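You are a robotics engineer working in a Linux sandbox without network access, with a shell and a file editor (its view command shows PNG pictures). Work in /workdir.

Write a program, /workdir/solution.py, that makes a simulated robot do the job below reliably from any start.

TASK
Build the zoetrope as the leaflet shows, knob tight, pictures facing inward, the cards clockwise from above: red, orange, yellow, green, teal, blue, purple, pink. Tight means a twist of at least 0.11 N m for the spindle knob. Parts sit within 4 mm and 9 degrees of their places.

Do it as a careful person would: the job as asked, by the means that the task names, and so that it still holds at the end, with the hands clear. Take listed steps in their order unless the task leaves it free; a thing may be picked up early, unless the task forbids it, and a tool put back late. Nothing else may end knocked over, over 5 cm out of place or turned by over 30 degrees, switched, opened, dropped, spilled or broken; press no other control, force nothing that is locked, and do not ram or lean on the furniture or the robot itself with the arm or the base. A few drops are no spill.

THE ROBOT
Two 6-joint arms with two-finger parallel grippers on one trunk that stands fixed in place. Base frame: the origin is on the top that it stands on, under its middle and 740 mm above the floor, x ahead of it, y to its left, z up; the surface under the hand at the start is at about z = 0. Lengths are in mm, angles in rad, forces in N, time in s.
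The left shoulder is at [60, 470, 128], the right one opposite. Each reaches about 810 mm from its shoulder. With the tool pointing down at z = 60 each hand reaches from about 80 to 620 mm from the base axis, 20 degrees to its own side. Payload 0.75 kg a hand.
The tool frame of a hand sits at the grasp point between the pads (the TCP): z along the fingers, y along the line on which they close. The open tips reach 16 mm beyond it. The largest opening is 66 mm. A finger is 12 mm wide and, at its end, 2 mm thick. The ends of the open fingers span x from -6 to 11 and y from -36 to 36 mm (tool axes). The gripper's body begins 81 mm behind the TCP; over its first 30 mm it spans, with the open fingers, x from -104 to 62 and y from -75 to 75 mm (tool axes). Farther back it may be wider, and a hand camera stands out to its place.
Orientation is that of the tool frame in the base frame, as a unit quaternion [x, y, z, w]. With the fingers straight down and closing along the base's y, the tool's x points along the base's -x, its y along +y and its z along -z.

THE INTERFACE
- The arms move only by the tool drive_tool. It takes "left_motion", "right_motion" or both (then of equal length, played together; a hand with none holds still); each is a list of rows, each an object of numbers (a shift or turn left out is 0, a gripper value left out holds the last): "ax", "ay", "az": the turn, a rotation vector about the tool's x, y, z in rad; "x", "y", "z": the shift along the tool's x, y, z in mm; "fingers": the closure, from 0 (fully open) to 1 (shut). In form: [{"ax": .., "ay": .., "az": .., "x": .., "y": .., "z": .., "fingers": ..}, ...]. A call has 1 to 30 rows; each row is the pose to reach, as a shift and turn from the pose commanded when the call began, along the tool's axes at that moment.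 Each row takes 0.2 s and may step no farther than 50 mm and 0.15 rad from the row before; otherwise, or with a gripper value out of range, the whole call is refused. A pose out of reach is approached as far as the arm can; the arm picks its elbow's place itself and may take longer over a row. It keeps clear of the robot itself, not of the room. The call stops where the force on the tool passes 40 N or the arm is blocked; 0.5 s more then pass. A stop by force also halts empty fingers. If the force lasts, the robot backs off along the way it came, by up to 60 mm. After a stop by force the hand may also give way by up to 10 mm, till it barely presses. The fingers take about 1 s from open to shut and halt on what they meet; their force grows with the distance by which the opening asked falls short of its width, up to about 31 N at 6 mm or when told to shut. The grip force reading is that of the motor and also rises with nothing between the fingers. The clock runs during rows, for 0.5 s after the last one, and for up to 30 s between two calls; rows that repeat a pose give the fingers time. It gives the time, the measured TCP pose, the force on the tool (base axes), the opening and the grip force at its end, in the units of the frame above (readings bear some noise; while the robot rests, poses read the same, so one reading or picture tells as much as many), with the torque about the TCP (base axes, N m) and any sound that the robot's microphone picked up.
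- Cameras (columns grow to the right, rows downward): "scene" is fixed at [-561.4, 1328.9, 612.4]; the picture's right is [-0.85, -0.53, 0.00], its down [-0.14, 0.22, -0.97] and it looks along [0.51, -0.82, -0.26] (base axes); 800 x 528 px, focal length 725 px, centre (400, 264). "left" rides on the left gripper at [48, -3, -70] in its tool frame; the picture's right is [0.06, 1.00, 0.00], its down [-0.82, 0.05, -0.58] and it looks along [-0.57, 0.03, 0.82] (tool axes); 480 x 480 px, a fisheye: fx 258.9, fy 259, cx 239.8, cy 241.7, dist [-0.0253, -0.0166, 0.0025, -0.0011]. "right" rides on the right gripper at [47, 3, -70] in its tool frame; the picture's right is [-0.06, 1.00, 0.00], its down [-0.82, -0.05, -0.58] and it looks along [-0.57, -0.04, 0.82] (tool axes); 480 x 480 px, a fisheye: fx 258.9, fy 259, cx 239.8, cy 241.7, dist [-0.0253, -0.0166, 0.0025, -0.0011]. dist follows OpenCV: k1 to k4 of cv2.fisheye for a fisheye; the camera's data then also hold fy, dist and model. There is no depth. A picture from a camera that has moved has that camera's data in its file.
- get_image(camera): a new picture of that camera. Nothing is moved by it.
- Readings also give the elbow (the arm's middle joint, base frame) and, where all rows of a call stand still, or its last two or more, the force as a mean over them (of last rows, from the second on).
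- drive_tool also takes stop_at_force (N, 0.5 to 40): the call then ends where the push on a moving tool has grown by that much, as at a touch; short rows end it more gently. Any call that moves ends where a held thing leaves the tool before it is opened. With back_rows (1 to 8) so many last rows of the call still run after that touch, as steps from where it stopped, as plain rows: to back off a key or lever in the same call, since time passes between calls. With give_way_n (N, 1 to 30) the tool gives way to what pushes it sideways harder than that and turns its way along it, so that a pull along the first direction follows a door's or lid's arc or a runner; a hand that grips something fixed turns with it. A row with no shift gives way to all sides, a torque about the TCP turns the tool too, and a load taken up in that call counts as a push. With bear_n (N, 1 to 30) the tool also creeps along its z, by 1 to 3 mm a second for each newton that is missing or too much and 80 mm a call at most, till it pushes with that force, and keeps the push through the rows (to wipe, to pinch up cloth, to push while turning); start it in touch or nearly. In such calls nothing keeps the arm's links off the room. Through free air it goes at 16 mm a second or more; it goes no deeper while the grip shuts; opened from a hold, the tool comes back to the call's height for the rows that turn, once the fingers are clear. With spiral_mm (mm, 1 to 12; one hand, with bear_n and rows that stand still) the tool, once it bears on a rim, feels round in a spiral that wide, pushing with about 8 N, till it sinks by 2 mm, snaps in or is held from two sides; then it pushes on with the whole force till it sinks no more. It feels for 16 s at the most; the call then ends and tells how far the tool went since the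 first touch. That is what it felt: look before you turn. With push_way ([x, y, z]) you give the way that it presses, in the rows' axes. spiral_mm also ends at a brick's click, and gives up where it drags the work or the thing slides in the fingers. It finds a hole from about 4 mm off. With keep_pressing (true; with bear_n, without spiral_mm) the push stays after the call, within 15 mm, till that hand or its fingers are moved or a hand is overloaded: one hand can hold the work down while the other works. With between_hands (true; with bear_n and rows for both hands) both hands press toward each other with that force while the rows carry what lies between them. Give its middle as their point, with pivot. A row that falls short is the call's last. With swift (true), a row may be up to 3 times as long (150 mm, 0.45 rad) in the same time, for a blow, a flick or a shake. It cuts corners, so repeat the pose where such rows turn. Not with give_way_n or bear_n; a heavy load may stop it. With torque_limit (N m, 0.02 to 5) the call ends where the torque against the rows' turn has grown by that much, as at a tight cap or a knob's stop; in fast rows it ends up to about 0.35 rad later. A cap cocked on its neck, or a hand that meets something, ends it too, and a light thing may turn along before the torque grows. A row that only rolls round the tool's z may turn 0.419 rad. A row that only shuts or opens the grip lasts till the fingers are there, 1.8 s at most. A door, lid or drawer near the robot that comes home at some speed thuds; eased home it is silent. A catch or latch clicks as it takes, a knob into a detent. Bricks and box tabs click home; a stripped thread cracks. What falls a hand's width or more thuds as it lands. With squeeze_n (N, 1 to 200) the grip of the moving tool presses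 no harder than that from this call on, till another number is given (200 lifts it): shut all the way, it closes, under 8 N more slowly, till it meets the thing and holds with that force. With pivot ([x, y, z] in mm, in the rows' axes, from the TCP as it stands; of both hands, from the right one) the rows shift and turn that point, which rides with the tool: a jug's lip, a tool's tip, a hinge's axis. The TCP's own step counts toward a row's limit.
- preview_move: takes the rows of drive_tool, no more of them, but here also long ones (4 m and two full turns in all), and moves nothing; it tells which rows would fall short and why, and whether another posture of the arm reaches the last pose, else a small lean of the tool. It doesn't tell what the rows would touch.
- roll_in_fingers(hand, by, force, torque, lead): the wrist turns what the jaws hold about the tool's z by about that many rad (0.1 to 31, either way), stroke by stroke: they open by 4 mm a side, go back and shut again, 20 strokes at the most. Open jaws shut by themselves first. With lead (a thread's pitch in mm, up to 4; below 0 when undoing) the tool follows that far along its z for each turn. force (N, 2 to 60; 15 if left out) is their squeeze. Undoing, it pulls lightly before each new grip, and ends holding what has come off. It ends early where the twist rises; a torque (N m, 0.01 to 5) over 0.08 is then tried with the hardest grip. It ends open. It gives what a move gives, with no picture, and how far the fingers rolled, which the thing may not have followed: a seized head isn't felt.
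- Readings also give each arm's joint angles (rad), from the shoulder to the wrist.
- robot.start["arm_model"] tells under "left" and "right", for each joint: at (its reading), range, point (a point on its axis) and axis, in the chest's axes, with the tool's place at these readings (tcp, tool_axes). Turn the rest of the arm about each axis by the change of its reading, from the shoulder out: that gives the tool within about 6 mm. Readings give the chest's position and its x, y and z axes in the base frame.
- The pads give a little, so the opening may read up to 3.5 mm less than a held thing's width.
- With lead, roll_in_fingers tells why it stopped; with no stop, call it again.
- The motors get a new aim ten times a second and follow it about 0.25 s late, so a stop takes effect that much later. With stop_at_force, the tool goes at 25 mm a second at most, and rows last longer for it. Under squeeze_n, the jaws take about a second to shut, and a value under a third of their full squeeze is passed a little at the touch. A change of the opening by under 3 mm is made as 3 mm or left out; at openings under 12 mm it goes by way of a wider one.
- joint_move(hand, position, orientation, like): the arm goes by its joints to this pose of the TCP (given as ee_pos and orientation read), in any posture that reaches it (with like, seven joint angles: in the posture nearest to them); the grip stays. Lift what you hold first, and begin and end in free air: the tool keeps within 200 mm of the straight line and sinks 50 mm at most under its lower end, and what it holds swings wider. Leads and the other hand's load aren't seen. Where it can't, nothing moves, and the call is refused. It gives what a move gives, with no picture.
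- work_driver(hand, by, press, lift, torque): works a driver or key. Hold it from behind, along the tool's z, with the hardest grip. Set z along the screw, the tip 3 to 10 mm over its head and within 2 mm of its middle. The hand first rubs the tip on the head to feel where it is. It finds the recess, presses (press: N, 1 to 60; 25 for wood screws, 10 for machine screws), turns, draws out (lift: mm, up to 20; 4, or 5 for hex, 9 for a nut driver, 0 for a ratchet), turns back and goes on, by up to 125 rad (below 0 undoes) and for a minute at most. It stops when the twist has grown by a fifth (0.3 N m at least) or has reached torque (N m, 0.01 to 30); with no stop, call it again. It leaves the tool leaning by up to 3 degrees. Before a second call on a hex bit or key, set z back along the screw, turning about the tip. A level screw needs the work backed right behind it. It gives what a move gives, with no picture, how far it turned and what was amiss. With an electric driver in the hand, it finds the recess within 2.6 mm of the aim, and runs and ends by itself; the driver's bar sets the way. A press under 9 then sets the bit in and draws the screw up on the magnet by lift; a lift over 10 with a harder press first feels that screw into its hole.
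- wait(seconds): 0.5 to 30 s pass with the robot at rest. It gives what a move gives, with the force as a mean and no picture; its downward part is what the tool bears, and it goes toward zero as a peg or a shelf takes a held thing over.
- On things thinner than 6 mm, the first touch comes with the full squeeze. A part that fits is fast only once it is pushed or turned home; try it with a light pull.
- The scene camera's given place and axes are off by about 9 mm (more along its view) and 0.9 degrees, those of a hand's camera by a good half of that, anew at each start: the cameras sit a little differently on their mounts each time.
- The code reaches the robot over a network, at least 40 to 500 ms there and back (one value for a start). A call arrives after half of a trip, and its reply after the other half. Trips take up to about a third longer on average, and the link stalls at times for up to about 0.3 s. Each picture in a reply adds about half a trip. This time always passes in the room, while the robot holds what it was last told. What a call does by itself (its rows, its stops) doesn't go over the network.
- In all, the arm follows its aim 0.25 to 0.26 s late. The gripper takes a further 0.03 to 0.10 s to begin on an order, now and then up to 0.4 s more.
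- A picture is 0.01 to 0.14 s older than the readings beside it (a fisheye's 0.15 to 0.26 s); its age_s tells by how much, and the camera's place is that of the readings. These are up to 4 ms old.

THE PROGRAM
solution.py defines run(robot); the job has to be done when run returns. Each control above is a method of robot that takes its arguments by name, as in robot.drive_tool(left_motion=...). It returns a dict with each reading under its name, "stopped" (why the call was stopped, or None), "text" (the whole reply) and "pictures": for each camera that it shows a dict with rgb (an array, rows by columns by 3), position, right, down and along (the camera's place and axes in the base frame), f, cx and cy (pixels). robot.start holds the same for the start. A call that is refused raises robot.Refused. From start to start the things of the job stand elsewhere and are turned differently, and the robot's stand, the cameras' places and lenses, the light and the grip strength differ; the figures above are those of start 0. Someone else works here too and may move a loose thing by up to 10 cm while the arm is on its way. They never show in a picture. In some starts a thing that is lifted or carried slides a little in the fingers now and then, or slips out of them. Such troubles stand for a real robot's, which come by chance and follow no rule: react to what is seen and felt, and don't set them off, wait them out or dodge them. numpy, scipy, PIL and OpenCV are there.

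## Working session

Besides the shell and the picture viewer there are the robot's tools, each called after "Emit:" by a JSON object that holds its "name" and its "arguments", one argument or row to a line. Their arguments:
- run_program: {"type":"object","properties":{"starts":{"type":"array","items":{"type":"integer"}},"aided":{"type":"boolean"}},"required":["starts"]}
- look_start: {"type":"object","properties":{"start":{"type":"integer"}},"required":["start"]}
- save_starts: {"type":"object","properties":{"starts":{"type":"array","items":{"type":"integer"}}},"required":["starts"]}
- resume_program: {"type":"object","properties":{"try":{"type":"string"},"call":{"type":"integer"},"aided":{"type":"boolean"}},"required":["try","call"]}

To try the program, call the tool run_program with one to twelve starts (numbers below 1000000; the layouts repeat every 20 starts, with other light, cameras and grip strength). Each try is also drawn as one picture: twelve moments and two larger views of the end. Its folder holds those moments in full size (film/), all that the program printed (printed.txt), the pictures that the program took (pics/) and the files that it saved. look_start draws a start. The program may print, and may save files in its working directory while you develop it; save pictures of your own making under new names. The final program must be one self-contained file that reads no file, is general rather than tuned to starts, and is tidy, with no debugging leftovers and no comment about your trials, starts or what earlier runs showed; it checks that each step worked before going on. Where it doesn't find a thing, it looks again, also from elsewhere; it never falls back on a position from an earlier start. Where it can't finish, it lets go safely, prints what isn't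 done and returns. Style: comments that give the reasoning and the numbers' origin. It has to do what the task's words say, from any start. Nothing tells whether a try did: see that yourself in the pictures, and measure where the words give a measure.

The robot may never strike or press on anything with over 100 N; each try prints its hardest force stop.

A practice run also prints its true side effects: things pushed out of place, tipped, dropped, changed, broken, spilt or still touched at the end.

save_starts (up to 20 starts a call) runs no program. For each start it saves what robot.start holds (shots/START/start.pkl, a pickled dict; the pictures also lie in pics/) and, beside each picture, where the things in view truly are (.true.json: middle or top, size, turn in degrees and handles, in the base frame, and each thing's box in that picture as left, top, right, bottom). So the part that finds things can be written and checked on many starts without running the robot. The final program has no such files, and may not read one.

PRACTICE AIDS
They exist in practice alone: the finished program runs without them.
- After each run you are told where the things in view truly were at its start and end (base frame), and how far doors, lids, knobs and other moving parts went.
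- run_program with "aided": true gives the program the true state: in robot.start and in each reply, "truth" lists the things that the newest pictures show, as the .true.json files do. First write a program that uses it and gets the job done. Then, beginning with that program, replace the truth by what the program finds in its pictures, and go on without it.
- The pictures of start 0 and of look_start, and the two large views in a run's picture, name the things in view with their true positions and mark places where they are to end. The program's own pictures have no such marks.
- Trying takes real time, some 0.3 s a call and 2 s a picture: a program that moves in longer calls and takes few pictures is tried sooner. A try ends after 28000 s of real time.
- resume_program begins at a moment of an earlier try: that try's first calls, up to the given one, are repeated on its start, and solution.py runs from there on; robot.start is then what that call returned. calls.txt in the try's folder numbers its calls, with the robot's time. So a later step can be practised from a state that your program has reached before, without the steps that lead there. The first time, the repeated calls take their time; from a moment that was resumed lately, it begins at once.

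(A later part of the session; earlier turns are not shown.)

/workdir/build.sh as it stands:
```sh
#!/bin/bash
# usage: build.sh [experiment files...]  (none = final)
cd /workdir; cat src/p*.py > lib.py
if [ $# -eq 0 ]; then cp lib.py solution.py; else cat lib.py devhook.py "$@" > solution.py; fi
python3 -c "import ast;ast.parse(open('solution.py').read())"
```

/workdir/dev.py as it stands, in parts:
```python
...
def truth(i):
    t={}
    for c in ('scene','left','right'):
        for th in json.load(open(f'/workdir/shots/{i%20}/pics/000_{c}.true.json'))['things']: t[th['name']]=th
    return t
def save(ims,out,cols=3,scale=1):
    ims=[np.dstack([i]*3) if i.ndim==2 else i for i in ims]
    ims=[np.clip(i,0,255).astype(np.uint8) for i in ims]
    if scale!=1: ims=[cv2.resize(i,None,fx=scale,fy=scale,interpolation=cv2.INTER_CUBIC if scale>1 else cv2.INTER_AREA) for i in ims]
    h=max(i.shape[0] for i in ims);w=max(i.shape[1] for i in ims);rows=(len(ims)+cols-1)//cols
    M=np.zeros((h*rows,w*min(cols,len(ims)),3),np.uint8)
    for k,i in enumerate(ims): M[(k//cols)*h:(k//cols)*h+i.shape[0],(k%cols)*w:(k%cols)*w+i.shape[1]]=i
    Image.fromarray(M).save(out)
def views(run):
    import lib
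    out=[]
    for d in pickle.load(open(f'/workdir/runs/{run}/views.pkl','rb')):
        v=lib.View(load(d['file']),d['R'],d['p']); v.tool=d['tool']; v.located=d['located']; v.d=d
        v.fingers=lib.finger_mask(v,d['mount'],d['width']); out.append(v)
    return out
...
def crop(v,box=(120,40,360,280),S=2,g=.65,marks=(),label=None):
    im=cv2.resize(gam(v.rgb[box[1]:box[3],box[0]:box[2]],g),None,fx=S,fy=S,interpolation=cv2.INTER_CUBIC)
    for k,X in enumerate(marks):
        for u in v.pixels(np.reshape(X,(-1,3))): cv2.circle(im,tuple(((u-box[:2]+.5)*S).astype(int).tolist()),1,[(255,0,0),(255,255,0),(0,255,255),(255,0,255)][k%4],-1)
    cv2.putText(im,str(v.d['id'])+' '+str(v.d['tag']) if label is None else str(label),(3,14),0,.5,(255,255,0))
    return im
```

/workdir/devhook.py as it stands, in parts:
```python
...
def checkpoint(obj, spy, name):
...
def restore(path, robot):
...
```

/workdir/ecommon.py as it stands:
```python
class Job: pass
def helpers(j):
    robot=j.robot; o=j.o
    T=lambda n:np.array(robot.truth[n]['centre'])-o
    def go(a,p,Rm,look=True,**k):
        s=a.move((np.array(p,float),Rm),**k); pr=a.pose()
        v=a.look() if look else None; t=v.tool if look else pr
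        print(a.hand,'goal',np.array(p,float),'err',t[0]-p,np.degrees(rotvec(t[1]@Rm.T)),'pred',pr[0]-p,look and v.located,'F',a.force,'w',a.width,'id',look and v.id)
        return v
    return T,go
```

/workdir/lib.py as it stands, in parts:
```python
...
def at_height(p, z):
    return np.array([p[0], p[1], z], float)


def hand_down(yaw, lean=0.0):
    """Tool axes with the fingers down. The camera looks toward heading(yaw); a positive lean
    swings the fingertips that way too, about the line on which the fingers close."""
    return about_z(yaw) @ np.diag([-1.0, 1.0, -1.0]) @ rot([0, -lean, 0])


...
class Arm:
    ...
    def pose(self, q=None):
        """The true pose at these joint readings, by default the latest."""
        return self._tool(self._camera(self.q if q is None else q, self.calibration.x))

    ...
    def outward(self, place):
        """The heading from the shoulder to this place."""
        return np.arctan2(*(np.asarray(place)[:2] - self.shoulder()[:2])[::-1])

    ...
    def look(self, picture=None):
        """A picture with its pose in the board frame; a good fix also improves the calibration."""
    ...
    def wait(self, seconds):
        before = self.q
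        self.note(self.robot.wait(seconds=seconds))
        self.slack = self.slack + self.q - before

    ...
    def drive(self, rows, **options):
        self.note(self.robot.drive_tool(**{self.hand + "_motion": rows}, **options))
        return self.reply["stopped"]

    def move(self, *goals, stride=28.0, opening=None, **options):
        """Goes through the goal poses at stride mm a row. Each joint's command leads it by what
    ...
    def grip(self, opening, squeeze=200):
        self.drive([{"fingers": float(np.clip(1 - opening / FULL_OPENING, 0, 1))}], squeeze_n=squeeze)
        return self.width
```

Emit:
{"name": "resume_program", "arguments": {
  "try": "006_start11",
  "call": 97,
  "aided": true
}}

```text
start 11: the program ran to its end; ended at 300 s after 44 calls; force stops 0; side effects: none; picture: runs/007_start11/film.png
truly, at the start (base frame, mm): bearing collar middle [225.0, -174.0, 15.0], turned 48.0 degrees; slotted turntable middle [309.0, 198.0, 22.0], turned -5.0 degrees; red picture card middle [433.0, 161.0, 49.0], turned -90.0 degrees; orange picture card middle [348.0, -199.0, 49.0], turned -90.0 degrees; yellow picture card middle [433.0, -184.0, 49.0], turned -90.0 degrees; green picture card middle [433.0, 91.0, 49.0], turned -90.0 degrees; teal picture card middle [348.0, -284.0, 49.0], turned -90.0 degrees; blue picture card middle [433.0, -324.0, 49.0], turned -90.0 degrees; purple picture card middle [433.0, 231.0, 49.0], turned -90.0 degrees; pink picture card middle [433.0, -254.0, 49.0], turned -90.0 degrees; spindle knob middle [311.0, -176.0, 14.0], turned -86.0 degrees; spindle stand middle [358.0, -49.0, 45.0], turned -90.0 degrees; zoetrope kit board middle [348.0, -49.0, 13.0], turned -90.0 degrees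; zoetrope leaflet middle [634.0, -21.0, 133.0], turned -92.0 degrees
truly, at the end (base frame, mm): bearing collar middle [358.0, -49.0, 33.0], turned 59.0 degrees; slotted turntable middle [358.0, -49.0, 56.0], turned -23.0 degrees; red picture card middle [433.0, 161.0, 49.0], turned -90.0 degrees; orange picture card middle [348.0, -199.0, 49.0], turned -90.0 degrees; yellow picture card middle [433.0, -184.0, 49.0], turned -90.0 degrees; green picture card middle [433.0, 91.0, 49.0], turned -90.0 degrees; teal picture card middle [348.0, -284.0, 49.0], turned -90.0 degrees; blue picture card middle [433.0, -324.0, 49.0], turned -90.0 degrees; purple picture card middle [433.0, 231.0, 49.0], turned -90.0 degrees; pink picture card middle [433.0, -254.0, 49.0], turned -90.0 degrees; spindle knob middle [358.0, -49.0, 83.0], turned 42.0 degrees; spindle stand middle [358.0, -49.0, 45.0], turned -90.0 degrees; zoetrope kit board middle [348.0, -49.0, 13.0], turned -90.0 degrees; zoetrope leaflet middle [634.0, -21.0, 133.0], turned -92.0 degrees
s: 4
time_s: 202.8
left_ee_pos: [239.6, 228.7, 209.0]
left_orientation: [-0.051, 0.998, -0.036, 0.005]
left_ft_force: [0.5, -0.2, -0.2]
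left_mean force: [0.14, -0.07, 0.0]
left_torque: [-0.02, 0.02, 0.0]
left_grip_width: 54.8
left_finger_force: 0.0
left_joint angles: [0.909, -0.232, 0.0, 1.888, 0.033, 1.419, 1.007]
left_elbow: [53.0, 479.0, 433.9]
right_ee_pos: [360.6, -49.3, 104.2]
right_orientation: [-0.468, 0.884, -0.011, -0.008]
right_ft_force: [-0.5, -1.3, 0.4]
right_mean force: [-0.89, -1.27, 0.22]
right_torque: [0.06, -0.05, -0.01]
right_grip_width: 65.5
right_finger_force: 0.0
right_joint angles: [0.955, 0.625, 0.0, 1.056, -0.012, 1.485, -0.019]
right_elbow: [188.9, -287.1, 337.0]
chest position: [-0.1, 0.0, 127.9]
chest axes: [[1.0, 0.0, 0.0], [0.0, 1.0, 0.0], [0.0, 0.0, 1.0]]
fingers rolled: 6.301
strokes: 4
[ 11.3   2.1 104.9] [-0.1 -0.4 54.3] {'name': 'spindle knob', 'centre': [358.0, -49.0, 84.0], 'size': [27.0, 27.0, 14.0], 'yaw': -20.0, 'tilt': 0, 'foot_top_z': [77.0, 91.0]} -23.0 [ 0.2 -1.7  0.1] 65.5 9
CHECKPOINT g0 call 129 t 203.9
    [130 roll_in_fingers 266s]  fingers rolled: 5.271 | strokes: 7

[ 10.9   1.1 105. ] [ -0.1  -0.6 -93.9] {'name': 'spindle knob', 'centre': [358.0, -49.0, 83.0], 'size': [27.0, 27.0, 14.0], 'yaw': 42.0, 'tilt': 0, 'foot_top_z': [76.0, 90.0]} -23.0 [-1.7 -2.7 -1.1] 40.3 10
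CHECKPOINT g1 call 132 t 267.2
    [133 roll_in_fingers 292s] the grip shut on nothing fingers rolled: 0.0 | strokes: 0 | stopped: the grip shut on nothing

[ 10.9   1.7 106.1] [-0.5 -0.3 82.1] {'name': 'spindle knob', 'centre': [358.0, -49.0, 83.0], 'size': [27.0, 27.0, 14.0], 'yaw': 42.0, 'tilt': 0, 'foot_top_z': [76.0, 90.0]} -23.0 [-2.3 -0.7 -1. ] 0.0 11
CHECKPOINT g2 call 135 t 293.2
    [136 roll_in_fingers 296s] the jaws are shut, and hold nothing fingers rolled: 0.0 | strokes: 0 | stopped: the jaws are shut, and hold nothing

[ 11.    1.8 106.2] [-0.6 -0.3 82.1] {'name': 'spindle knob', 'centre': [358.0, -49.0, 83.0], 'size': [27.0, 27.0, 14.0], 'yaw': 42.0, 'tilt': 0, 'foot_top_z': [76.0, 90.0]} -23.0 [-0.8 -1.2 -0.5] 0.0 12
CHECKPOINT g3 call 138 t 296.6
    [139 roll_in_fingers 299s] the jaws are shut, and hold nothing fingers rolled: 0.0 | strokes: 0 | stopped: the jaws are shut, and hold nothing

[ 11.    1.8 106.3] [-0.6 -0.3 82.1] {'name': 'spindle knob', 'centre': [358.0, -49.0, 83.0], 'size': [27.0, 27.0, 14.0], 'yaw': 42.0, 'tilt': 0, 'foot_top_z': [76.0, 90.0]} -23.0 [-0.9 -0.8 -0.4] 0.0 13
CHECKPOINT g4 call 141 t 299.9
```

```bash
cd /workdir; head -32 runs/007_start11/printed.txt | cut -c1-330; python3 -c "
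from dev import *
V=views('007_start11')
save([crop(V[i],(100,100,380,340),1.8) for i in (2,3,4,7,8,9,10,11)],'v/a.png',3)
"
```

```text
right goal [ -37. -127.  150.] err [2.1 2.2 4. ] [ 0.3 -0.3  0.1] pred [2.1 2.2 4. ] False F [2.9 2.8 1.1] w 45.2 id False
right goal [ -37. -127.   70.] err [-0.  -1.1 -4.3] [-0.4  0.2 -0.1] pred [ 0.9 -0.4 -3.2] True F [0.9 0.1 1.3] w 45.2 id 0
right goal [ -37. -127.   40.] err [-0.5 -1.5 -1.9] [-0.2  0.   0.2] pred [ 0.3 -1.2 -1. ] True F [-0.1  0.8  1.3] w 45.2 id 1
right goal [ -37.  -127.    24.5] err [-0.7 -0.   0.3] [-0.1  0.4  0.1] pred [-0.2  0.1  1.1] True F [0.6 0.9 1.5] w 45.2 id 2
26.1
[  0.7  -0.4 -10.1]
right goal [ -37. -127.  140.] err [-0.4 -3.3  1.4] [ 0.2  0.1 -0.4] pred [-0.7 -3.1  1. ] True F [ 0.5  0.1 -2.7] w 26.1 id 4
right goal [ 10.   1. 140.] err [ 0.2  0.8 -2.6] [-0.4  0.2  0.1] pred [ 0.2  0.8 -2.6] False F [-3.6 -5.3 -2.4] w 26.1 id False
right goal [ 10.   1. 120.] err [1.6 1.5 1.3] [ 0.3 -0.1 -0.1] pred [0.6 1.8 0.8] True F [4.6 5.2 0.9] w 26.1 id 5
[ 12.   3. 111.] [10.  1. 45.]
right goal [ 10.   1. 110.] err [-0.3 -0.4 -0.5] [-0.1  0.  -0.2] pred [ 0.5 -0.1  0.9] True F [ 3.3  5.4 -0.3] w 26.1 id 6
[10.  1. 99.] [10.  1. 45.]
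right goal [ 10.   1. 105.] err [-0.8 -0.5 -2. ] [-0.1 -0.1  0.1] pred [-0.4 -0.6 -1.1] True F [1.1 1.  1.7] w 26.1 id 7
[10.  1. 93.] [10.  1. 45.]
CHECKPOINT e call 123 t 137.0
[ 9.6  0.5 93.2] [10.  1. 85.] [-1.8 -2.5  4.7] 8
CHECKPOINT f call 126 t 140.4
    [127 roll_in_fingers 203s]  fingers rolled: 6.301 | strokes: 4
time_s: 202.8
left_ee_pos: [239.6, 228.7, 209.0]
left_orientation: [-0.051, 0.998, -0.036, 0.005]
left_ft_force: [0.5, -0.2, -0.2]
left_mean force: [0.14, -0.07, 0.0]
left_torque: [-0.02, 0.02, 0.0]
left_grip_width: 54.8
left_finger_force: 0.0
left_joint angles: [0.909, -0.232, 0.0, 1.888, 0.033, 1.419, 1.007]
left_elbow: [53.0, 479.0, 433.9]
right_ee_pos: [360.6, -49.3, 104.2]
right_orientation: [-0.468, 0.884, -0.011, -0.008]
right_ft_force: [-0.5, -1.3, 0.4]
right_mean force: [-0.89, -1.27, 0.22]
```

View /workdir/v/a.png

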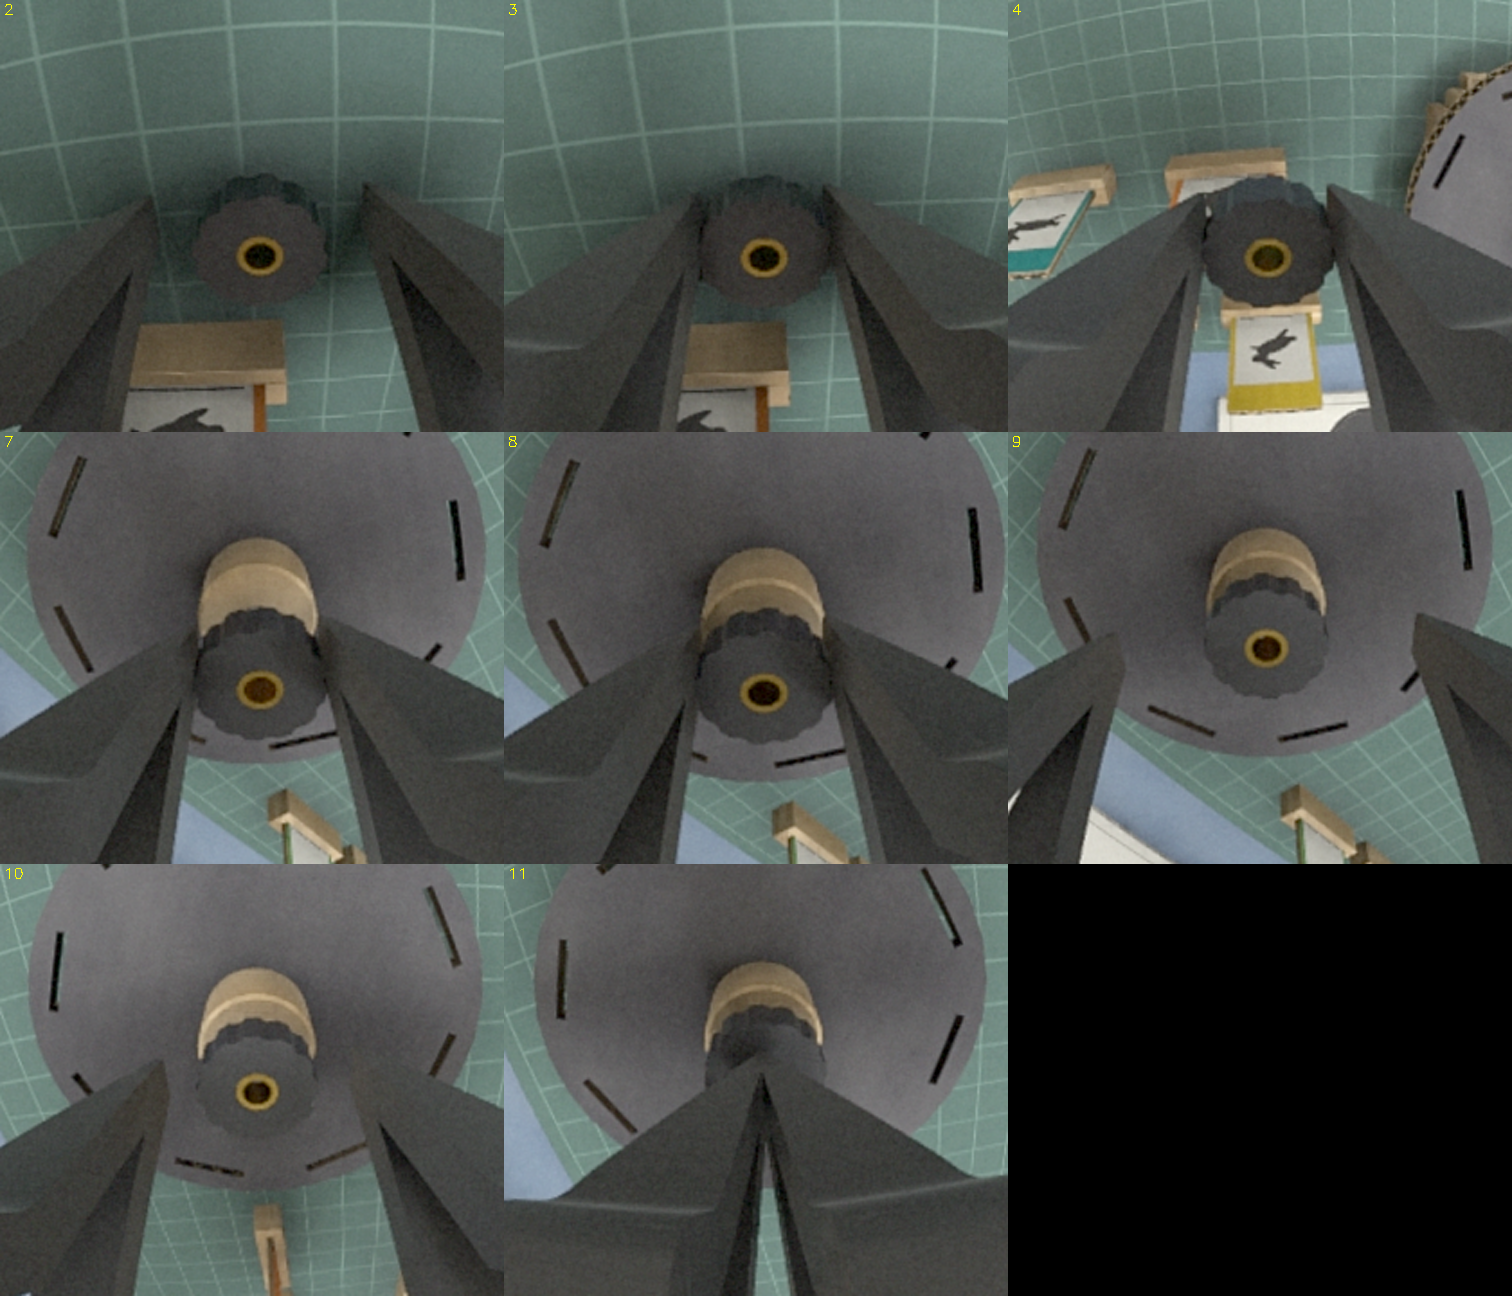

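```bash
cd /workdir; cat > e3.py <<'E'
def run(robot):
    j=restore('/workdir/runs/007_start11/ck_f.pkl',robot); robot=j.robot; L,R=j.left,j.right
    T,go=helpers(j)
    print(R.limits, R.axes)
    def st(tag):
        k=robot.truth['spindle knob']
        print(tag,'t',robot.t,'q6 %.3f'%R.q[5],'pose',R.pose()[0],'tq',np.array(R.reply['right_torque'])*1000,'F',R.force,'w',R.width,R.reply['right_finger_force'],k['centre'],k['yaw'],robot.truth['slotted turntable']['yaw'],robot.truth['spindle stand']['yaw'])
    def turn(a,step=0.35,**o):
        n=int(np.ceil(abs(a)/step)); return R.drive([{'az':a*(i+1)/n} for i in range(n)],**o)
    sg=1
    q0=R.q[5]; turn(0.3); sg=np.sign(R.q[5]-q0); st('a')
    for i in range(11):
        s=turn(2.6-sg*R.q[5],torque_limit=0.08); st('fwd')
        if s or i%3==0: v=R.look(); st('look %d'%v.id)
        if s: break
        R.grip(38); turn(-2.6-sg*R.q[5],0.41); st('back')
        z=R.pose()[0]; R.grip(0,10)
        checkpoint(j,robot,'h%d'%i)
    checkpoint(j,robot,'i')
E
./build.sh ecommon.py e3.py
```

```text
(no output)
```

Emit:
{"name": "resume_program", "arguments": {
  "try": "007_start11",
  "call": 126,
  "aided": true
}}

```text
start 11: the program ran to its end; ended at 216 s after 38 calls; force stops 0; side effects: zoe knob is still touched; picture: runs/008_start11/film.png
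truly, at the start (base frame, mm): bearing collar middle [225.0, -174.0, 15.0], turned 48.0 degrees; slotted turntable middle [309.0, 198.0, 22.0], turned -5.0 degrees; red picture card middle [433.0, 161.0, 49.0], turned -90.0 degrees; orange picture card middle [348.0, -199.0, 49.0], turned -90.0 degrees; yellow picture card middle [433.0, -184.0, 49.0], turned -90.0 degrees; green picture card middle [433.0, 91.0, 49.0], turned -90.0 degrees; teal picture card middle [348.0, -284.0, 49.0], turned -90.0 degrees; blue picture card middle [433.0, -324.0, 49.0], turned -90.0 degrees; purple picture card middle [433.0, 231.0, 49.0], turned -90.0 degrees; pink picture card middle [433.0, -254.0, 49.0], turned -90.0 degrees; spindle knob middle [311.0, -176.0, 14.0], turned -86.0 degrees; spindle stand middle [358.0, -49.0, 45.0], turned -90.0 degrees; zoetrope kit board middle [348.0, -49.0, 13.0], turned -90.0 degrees; zoetrope leaflet middle [634.0, -21.0, 133.0], turned -92.0 degrees
truly, at the end (base frame, mm): slotted turntable middle [358.0, -50.0, 57.0], turned -29.0 degrees; red picture card middle [433.0, 161.0, 49.0], turned -90.0 degrees; orange picture card middle [348.0, -199.0, 49.0], turned -90.0 degrees; yellow picture card middle [433.0, -184.0, 49.0], turned -90.0 degrees; green picture card middle [433.0, 91.0, 49.0], turned -90.0 degrees; teal picture card middle [348.0, -284.0, 49.0], turned -90.0 degrees; blue picture card middle [433.0, -324.0, 49.0], turned -90.0 degrees; purple picture card middle [433.0, 231.0, 49.0], turned -90.0 degrees; pink picture card middle [433.0, -254.0, 49.0], turned -90.0 degrees; spindle knob middle [358.0, -50.0, 80.0], turned -16.0 degrees; spindle stand middle [358.0, -49.0, 46.0], turned -89.0 degrees; zoetrope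 kit board middle [348.0, -49.0, 13.0], turned -90.0 degrees; zoetrope leaflet middle [634.0, -21.0, 133.0], turned -92.0 degrees
 w 25.8 9.5 [358.0, -48.0, 84.0] -110.0 -23.0 -90.0
back t 160.3 q6 -2.590 pose [ 8.  -1.3 89.9] tq [-60.  70.  10.] F [2.6 1.2 0.7] w 37.7 0.1 [358.0, -48.0, 84.0] -110.0 -23.0 -90.0
CHECKPOINT h1 call 137 t 161.9
fwd t 165.5 q6 2.587 pose [ 9.9 -0.9 89.6] tq [80. 30. 40.] F [ 0.1 -0.9  1.4] w 25.8 8.1 [358.0, -48.0, 83.0] -49.0 -22.0 -90.0
back t 169.7 q6 -2.590 pose [ 8.3 -1.5 89.5] tq [ 10. -60. -10.] F [-1.6 -3.1  0. ] w 37.7 0.1 [358.0, -48.0, 83.0] -49.0 -22.0 -90.0
CHECKPOINT h2 call 141 t 171.3
fwd t 175.0 q6 2.597 pose [ 9.1 -1.3 88.9] tq [-70. 140.  20.] F [1.6 1.7 1.5] w 25.8 8.4 [357.0, -48.0, 83.0] 11.0 -22.0 -90.0
look 1 t 176.1 q6 2.599 pose [ 9.6 -1.3 88.7] tq [-50. 140.  30.] F [2.  1.9 1.7] w 25.8 8.9 [358.0, -49.0, 83.0] 11.0 -22.0 -90.0
back t 180.5 q6 -2.588 pose [ 8.1 -1.1 88.4] tq [-100.  -10.    0.] F [0.5 1.2 1.3] w 37.7 0.0 [358.0, -49.0, 82.0] 11.0 -22.0 -90.0
CHECKPOINT h3 call 147 t 181.9
fwd t 185.9 q6 2.588 pose [ 9.2 -0.3 89.9] tq [-100.   20.   30.] F [ 1.2  0.7 -1.1] w 25.8 9.7 [357.0, -47.0, 83.0] 72.0 -21.0 -91.0
back t 190.1 q6 -2.594 pose [ 8.8 -1.5 88.3] tq [-50. -50. -30.] F [-0.2  0.5 -0.2] w 37.7 0.1 [358.0, -49.0, 81.0] 72.0 -21.0 -91.0
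CHECKPOINT h4 call 151 t 191.5
fwd t 195.1 q6 2.587 pose [ 8.4 -0.4 88.2] tq [-40. 130.   0.] F [2.2 1.8 0.7] w 25.8 8.1 [356.0, -49.0, 82.0] 132.0 -21.0 -91.0
back t 199.3 q6 -2.585 pose [ 8.5 -1.2 87.7] tq [ 70. -50. -20.] F [-0.3 -1.  -1.2] w 37.7 0.1 [358.0, -49.0, 80.0] 133.0 -21.0 -90.0
CHECKPOINT h5 call 155 t 200.8
fwd t 204.4 q6 2.588 pose [ 8.8 -0.9 87.4] tq [ 120. -120.   30.] F [-0.3 -2.1  0.7] w 26.1 8.1 [357.0, -49.0, 81.0] -166.0 -30.0 -91.0
look 2 t 205.5 q6 2.595 pose [ 9.2 -1.1 87. ] tq [-60. 110.  60.] F [3.1 2.  1.9] w 26.1 8.9 [357.0, -49.0, 80.0] -166.0 -30.0 -91.0
back t 210.3 q6 -2.592 pose [ 8.5 -0.4 88.5] tq [-80.  20.  10.] F [0.4 0.8 0.2] w 38.0 0.0 [358.0, -49.0, 80.0] -166.0 -30.0 -90.0
CHECKPOINT h6 call 161 t 211.7
    [162 drive_tool 215s] stopped in row 13 (right hand): the torque grew by the amount asked; the commanded pose is now the measured one stopped in row 13 (right hand): the torque grew by the amount asked; the commanded pose is now the measured one
fwd t 215.2 q6 1.599 pose [ 7.2  1.5 88.5] tq [-90.  50. -80.] F [0.8 2.7 0.2] w 25.8 7.9 [358.0, -50.0, 80.0] -16.0 -29.0 -89.0
look 3 t 216.2 q6 1.597 pose [ 7.3  1.2 88.9] tq [170. -60. -70.] F [-1.5 -2.8 -1.9] w 25.8 8.7 [358.0, -50.0, 80.0] -16.0 -29.0 -89.0
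CHECKPOINT i call 164 t 216.2
```

```bash
cd /workdir; cat runs/008_start11/printed.txt | cut -c1-250
```

```text
[[-3.1  3.1]
 [-1.8  1.2]
 [ 0.   3.1]
 [-3.1  3.1]
 [-1.8  2.2]
 [-3.1  3.1]] [[ 0.   0.   1. ]
 [-0.8  0.7  0. ]
 [-0.8  0.7  0. ]
 [ 0.6  0.7  0.3]
 [-0.8  0.7 -0. ]
 [-0.  -0.  -1. ]]
a t 141.4 q6 0.257 pose [10.4  0.7 93.3] tq [-90.  20.  30.] F [1.7 1.4 4.7] w 26.1 14.2 [358.0, -48.0, 85.0] -46.0 -23.0 -90.0
fwd t 143.3 q6 2.599 pose [11.2 -0.2 92.7] tq [  0. -30.  50.] F [-0.5 -0.7  2.7] w 26.1 13.8 [358.0, -49.0, 85.0] -180.0 -23.0 -90.0
look 0 t 144.4 q6 2.599 pose [ 9.8  0.3 92.6] tq [ 40. -60. -20.] F [-0.6 -1.9  3.6] w 26.1 14.3 [358.0, -49.0, 85.0] -180.0 -23.0 -90.0
back t 148.8 q6 -2.592 pose [ 8.5 -1.2 90.4] tq [-50.  30.  70.] F [1.2 2.4 1.2] w 38.0 0.1 [358.0, -49.0, 85.0] -180.0 -23.0 -90.0
CHECKPOINT h0 call 133 t 150.4
fwd t 156.1 q6 2.587 pose [ 9.7 -1.6 90.5] tq [ 140. -110.   50.] F [-2.  -3.6 -0.1] w 25.8 9.5 [358.0, -48.0, 84.0] -110.0 -23.0 -90.0
back t 160.3 q6 -2.590 pose [ 8.  -1.3 89.9] tq [-60.  70.  10.] F [2.6 1.2 0.7] w 37.7 0.1 [358.0, -48.0, 84.0] -110.0 -23.0 -90.0
CHECKPOINT h1 call 137 t 161.9
fwd t 165.5 q6 2.587 pose [ 9.9 -0.9 89.6] tq [80. 30. 40.] F [ 0.1 -0.9  1.4] w 25.8 8.1 [358.0, -48.0, 83.0] -49.0 -22.0 -90.0
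back t 169.7 q6 -2.590 pose [ 8.3 -1.5 89.5] tq [ 10. -60. -10.] F [-1.6 -3.1  0. ] w 37.7 0.1 [358.0, -48.0, 83.0] -49.0 -22.0 -90.0
CHECKPOINT h2 call 141 t 171.3
fwd t 175.0 q6 2.597 pose [ 9.1 -1.3 88.9] tq [-70. 140.  20.] F [1.6 1.7 1.5] w 25.8 8.4 [357.0, -48.0, 83.0] 11.0 -22.0 -90.0
look 1 t 176.1 q6 2.599 pose [ 9.6 -1.3 88.7] tq [-50. 140.  30.] F [2.  1.9 1.7] w 25.8 8.9 [358.0, -49.0, 83.0] 11.0 -22.0 -90.0
back t 180.5 q6 -2.588 pose [ 8.1 -1.1 88.4] tq [-100.  -10.    0.] F [0.5 1.2 1.3] w 37.7 0.0 [358.0, -49.0, 82.0] 11.0 -22.0 -90.0
CHECKPOINT h3 call 147 t 181.9
fwd t 185.9 q6 2.588 pose [ 9.2 -0.3 89.9] tq [-100.   20.   30.] F [ 1.2  0.7 -1.1] w 25.8 9.7 [357.0, -47.0, 83.0] 72.0 -21.0 -91.0
back t 190.1 q6 -2.594 pose [ 8.8 -1.5 88.3] tq [-50. -50. -30.] F [-0.2  0.5 -0.2] w 37.7 0.1 [358.0, -49.0, 81.0] 72.0 -21.0 -91.0
CHECKPOINT h4 call 151 t 191.5
fwd t 195.1 q6 2.587 pose [ 8.4 -0.4 88.2] tq [-40. 130.   0.] F [2.2 1.8 0.7] w 25.8 8.1 [356.0, -49.0, 82.0] 132.0 -21.0 -91.0
back t 199.3 q6 -2.585 pose [ 8.5 -1.2 87.7] tq [ 70. -50. -20.] F [-0.3 -1.  -1.2] w 37.7 0.1 [358.0, -49.0, 80.0] 133.0 -21.0 -90.0
CHECKPOINT h5 call 155 t 200.8
fwd t 204.4 q6 2.588 pose [ 8.8 -0.9 87.4] tq [ 120. -120.   30.] F [-0.3 -2.1  0.7] w 26.1 8.1 [357.0, -49.0, 81.0] -166.0 -30.0 -91.0
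look 2 t 205.5 q6 2.595 pose [ 9.2 -1.1 87. ] tq [-60. 110.  60.] F [3.1 2.  1.9] w 26.1 8.9 [357.0, -49.0, 80.0] -166.0 -30.0 -91.0
back t 210.3 q6 -2.592 pose [ 8.5 -0.4 88.5] tq [-80.  20.  10.] F [0.4 0.8 0.2] w 38.0 0.0 [358.0, -49.0, 80.0] -166.0 -30.0 -90.0
CHECKPOINT h6 call 161 t 211.7
    [162 drive_tool 215s] stopped in row 13 (right hand): the torque grew by the amount asked; the commanded pose is now the measured one stopped in row 13 (right hand): the torque grew by the amount asked; the commanded pose is now the measured one
fwd t 215.2 q6 1.599 pose [ 7.2  1.5 88.5] tq [-90.  50. -80.] F [0.8 2.7 0.2] w 25.8 7.9 [358.0, -50.0, 80.0] -16.0 -29.0 -89.0
look 3 t 216.2 q6 1.597 pose [ 7.3  1.2 88.9] tq [170. -60. -70.] F [-1.5 -2.8 -1.9] w 25.8 8.7 [358.0, -50.0, 80.0] -16.0 -29.0 -89.0
CHECKPOINT i call 164 t 216.2
```

```bash
cd /workdir; cat > e4.py <<'E'
def run(robot):
    j=restore('/workdir/runs/008_start11/ck_h6.pkl',robot); robot=j.robot; L,R=j.left,j.right
    T,go=helpers(j)
    S=dict(cmd=-2.6)
    def st(tag):
        k=robot.truth['spindle knob']; tq=[R.reply['right_torque'][2]]
        for i in range(2): R.wait(0.5); tq.append(R.reply['right_torque'][2])
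        print(tag,'q6 %.3f lag %.1f'%(R.q[5],1e3*(S['cmd']-R.q[5])),'pose',R.pose()[0],'tq',np.array(tq)*1000,'w',R.width,R.reply['right_finger_force'],k['centre'],k['foot_top_z'],k['yaw'],'tt',robot.truth['slotted turntable']['yaw'],robot.truth['slotted turntable']['foot_top_z'],robot.truth['spindle stand']['yaw'],robot.truth['spindle stand']['tilt'])
    def turn(a,step=0.35,**o):
        n=int(np.ceil(abs(a)/step)); S['cmd']+=a; return R.drive([{'az':a*(i+1)/n} for i in range(n)],**o)
    def place():
        R.grip(40)
        s=T('spindle stand')
        yaw=R.outward(s)+2.6
        R.move((at_height(s,104),R.pose()[1]),stride=8); R.move((at_height(s,104),hand_down(yaw))); v=R.look()
        go(R,at_height(s,96),hand_down(yaw),stride=3); go(R,at_height(s,91),hand_down(yaw),stride=3)
        S['cmd']=R.q[5]
    place(); R.grip(0,12); st('start')
    for rep in range(4):
        while S['cmd']<2.3:
            turn(0.5 if R.reply['right_torque'][2]<0.09 else 0.15,0.15); st('t')
            if R.reply['right_torque'][2]>0.14: break
        else:
            R.grip(40); turn(-5,0.41); R.grip(0,12); continue
        break
    checkpoint(j,robot,'j')
    R.look()
    R.grip(40); turn(-2-S['cmd'],0.41);  R.grip(0,200)
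    for i in range(14): turn(0.1,0.05); st('hard')
    R.grip(40); R.look()
E
./build.sh ecommon.py e4.py
```

```text
(no output)
```

Emit:
{"name": "resume_program", "arguments": {
  "try": "008_start11",
  "call": 161,
  "aided": true
}}

```text
start 11: the program ran to its end; ended at 453 s after 199 calls; force stops 0; side effects: zoe knob is still touched; picture: runs/009_start11/film.png
truly, at the start (base frame, mm): bearing collar middle [225.0, -174.0, 15.0], turned 48.0 degrees; slotted turntable middle [309.0, 198.0, 22.0], turned -5.0 degrees; red picture card middle [433.0, 161.0, 49.0], turned -90.0 degrees; orange picture card middle [348.0, -199.0, 49.0], turned -90.0 degrees; yellow picture card middle [433.0, -184.0, 49.0], turned -90.0 degrees; green picture card middle [433.0, 91.0, 49.0], turned -90.0 degrees; teal picture card middle [348.0, -284.0, 49.0], turned -90.0 degrees; blue picture card middle [433.0, -324.0, 49.0], turned -90.0 degrees; purple picture card middle [433.0, 231.0, 49.0], turned -90.0 degrees; pink picture card middle [433.0, -254.0, 49.0], turned -90.0 degrees; spindle knob middle [311.0, -176.0, 14.0], turned -86.0 degrees; spindle stand middle [358.0, -49.0, 45.0], turned -90.0 degrees; zoetrope kit board middle [348.0, -49.0, 13.0], turned -90.0 degrees; zoetrope leaflet middle [634.0, -21.0, 133.0], turned -92.0 degrees
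truly, at the end (base frame, mm): slotted turntable middle [335.0, -72.0, 57.0], turned -53.0 degrees; red picture card middle [411.0, 139.0, 49.0], turned -90.0 degrees; orange picture card middle [326.0, -221.0, 49.0], turned -90.0 degrees; yellow picture card middle [411.0, -206.0, 49.0], turned -90.0 degrees; green picture card middle [411.0, 69.0, 49.0], turned -90.0 degrees; teal picture card middle [326.0, -306.0, 49.0], turned -90.0 degrees; blue picture card middle [411.0, -346.0, 49.0], turned -90.0 degrees; purple picture card middle [411.0, 209.0, 49.0], turned -90.0 degrees; spindle knob middle [335.0, -72.0, 80.0], turned -23.0 degrees; spindle stand middle [335.0, -72.0, 46.0], turned -90.0 degrees; zoetrope kit board middle [326.0, -71.0, 13.0], turned -90.0 degrees; zoetrope leaflet middle [634.0, -21.0, 133.0], turned -92.0 degrees
 1.045 lag 485.0 pose [ 8.1  7.  95.9] tq [-20.   0. -10.] w 0.0 0.0 [339.0, -69.0, 79.0] [72.0, 86.0] -23.0 tt -53.0 [41.0, 71.0] -90.0 0
t q6 1.546 lag 484.0 pose [ 8.6  7.3 96. ] tq [ 30.  20. -10.] w 0.0 0.0 [339.0, -69.0, 79.0] [72.0, 86.0] -23.0 tt -53.0 [41.0, 71.0] -90.0 0
t q6 2.046 lag 484.0 pose [ 8.8  7.  95.9] tq [0. 0. 0.] w 0.0 0.0 [339.0, -69.0, 79.0] [72.0, 86.0] -23.0 tt -53.0 [41.0, 71.0] -90.0 0
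CHECKPOINT j call 310 t 400.7
hard q6 -2.386 lag 486.0 pose [21.   4.8 95.4] tq [ 0. 10. 10.] w 0.0 19.8 [339.0, -69.0, 79.0] [72.0, 86.0] -24.0 tt -53.0 [41.0, 71.0] -90.0 0
hard q6 -2.285 lag 485.0 pose [20.7  4.8 95.4] tq [  0.  30. -10.] w 0.0 20.0 [339.0, -69.0, 79.0] [72.0, 86.0] -24.0 tt -53.0 [41.0, 71.0] -90.0 0
hard q6 -2.185 lag 485.0 pose [20.3  4.8 94.8] tq [-20. -20.  10.] w 0.0 19.7 [339.0, -69.0, 79.0] [72.0, 86.0] -24.0 tt -53.0 [41.0, 71.0] -90.0 0
hard q6 -2.082 lag 482.0 pose [19.9  4.9 94.8] tq [ 0.  0. 30.] w 0.0 19.6 [339.0, -69.0, 79.0] [72.0, 86.0] -24.0 tt -53.0 [41.0, 71.0] -90.0 0
hard q6 -1.990 lag 490.0 pose [19.7  5.  95.3] tq [-30.  30.  40.] w 0.0 19.7 [339.0, -69.0, 79.0] [72.0, 86.0] -24.0 tt -53.0 [41.0, 71.0] -90.0 0
hard q6 -1.888 lag 488.0 pose [19.3  5.1 94.7] tq [10. 10. 40.] w 0.0 20.0 [339.0, -69.0, 79.0] [72.0, 86.0] -24.0 tt -53.0 [41.0, 71.0] -90.0 0
hard q6 -1.784 lag 484.0 pose [18.7  4.9 94.1] tq [ 0. 20. 10.] w 0.0 20.1 [339.0, -69.0, 79.0] [72.0, 86.0] -24.0 tt -53.0 [41.0, 71.0] -90.0 0
hard q6 -1.686 lag 486.0 pose [18.4  5.1 94.1] tq [  0. -10.  10.] w 0.0 19.0 [339.0, -69.0, 79.0] [72.0, 86.0] -24.0 tt -53.0 [41.0, 71.0] -90.0 0
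hard q6 -1.587 lag 487.0 pose [18.2  5.3 94.1] tq [ 20.  10. -20.] w 0.0 19.7 [339.0, -69.0, 79.0] [72.0, 86.0] -24.0 tt -53.0 [41.0, 71.0] -90.0 0
hard q6 -1.487 lag 487.0 pose [17.9  5.5 94.1] tq [-10.   0.  20.] w 0.0 19.4 [339.0, -69.0, 79.0] [72.0, 86.0] -24.0 tt -53.0 [41.0, 71.0] -90.0 0
hard q6 -1.384 lag 484.0 pose [17.7  5.8 94.1] tq [20. 10.  0.] w 0.0 19.5 [339.0, -69.0, 79.0] [72.0, 86.0] -24.0 tt -53.0 [41.0, 71.0] -90.0 0
hard q6 -1.283 lag 483.0 pose [17.6  6.3 94.2] tq [-10.   0.  20.] w 0.0 19.4 [339.0, -69.0, 79.0] [72.0, 86.0] -24.0 tt -53.0 [41.0, 71.0] -90.0 0
hard q6 -1.185 lag 485.0 pose [17.5  6.6 94.2] tq [30. 10.  0.] w 0.0 19.4 [339.0, -69.0, 79.0] [72.0, 86.0] -24.0 tt -53.0 [41.0, 71.0] -90.0 0
hard q6 -1.084 lag 484.0 pose [17.2  6.7 94.2] tq [20. 20. 20.] w 0.0 19.7 [339.0, -69.0, 79.0] [72.0, 86.0] -24.0 tt -53.0 [41.0, 71.0] -90.0 0
```

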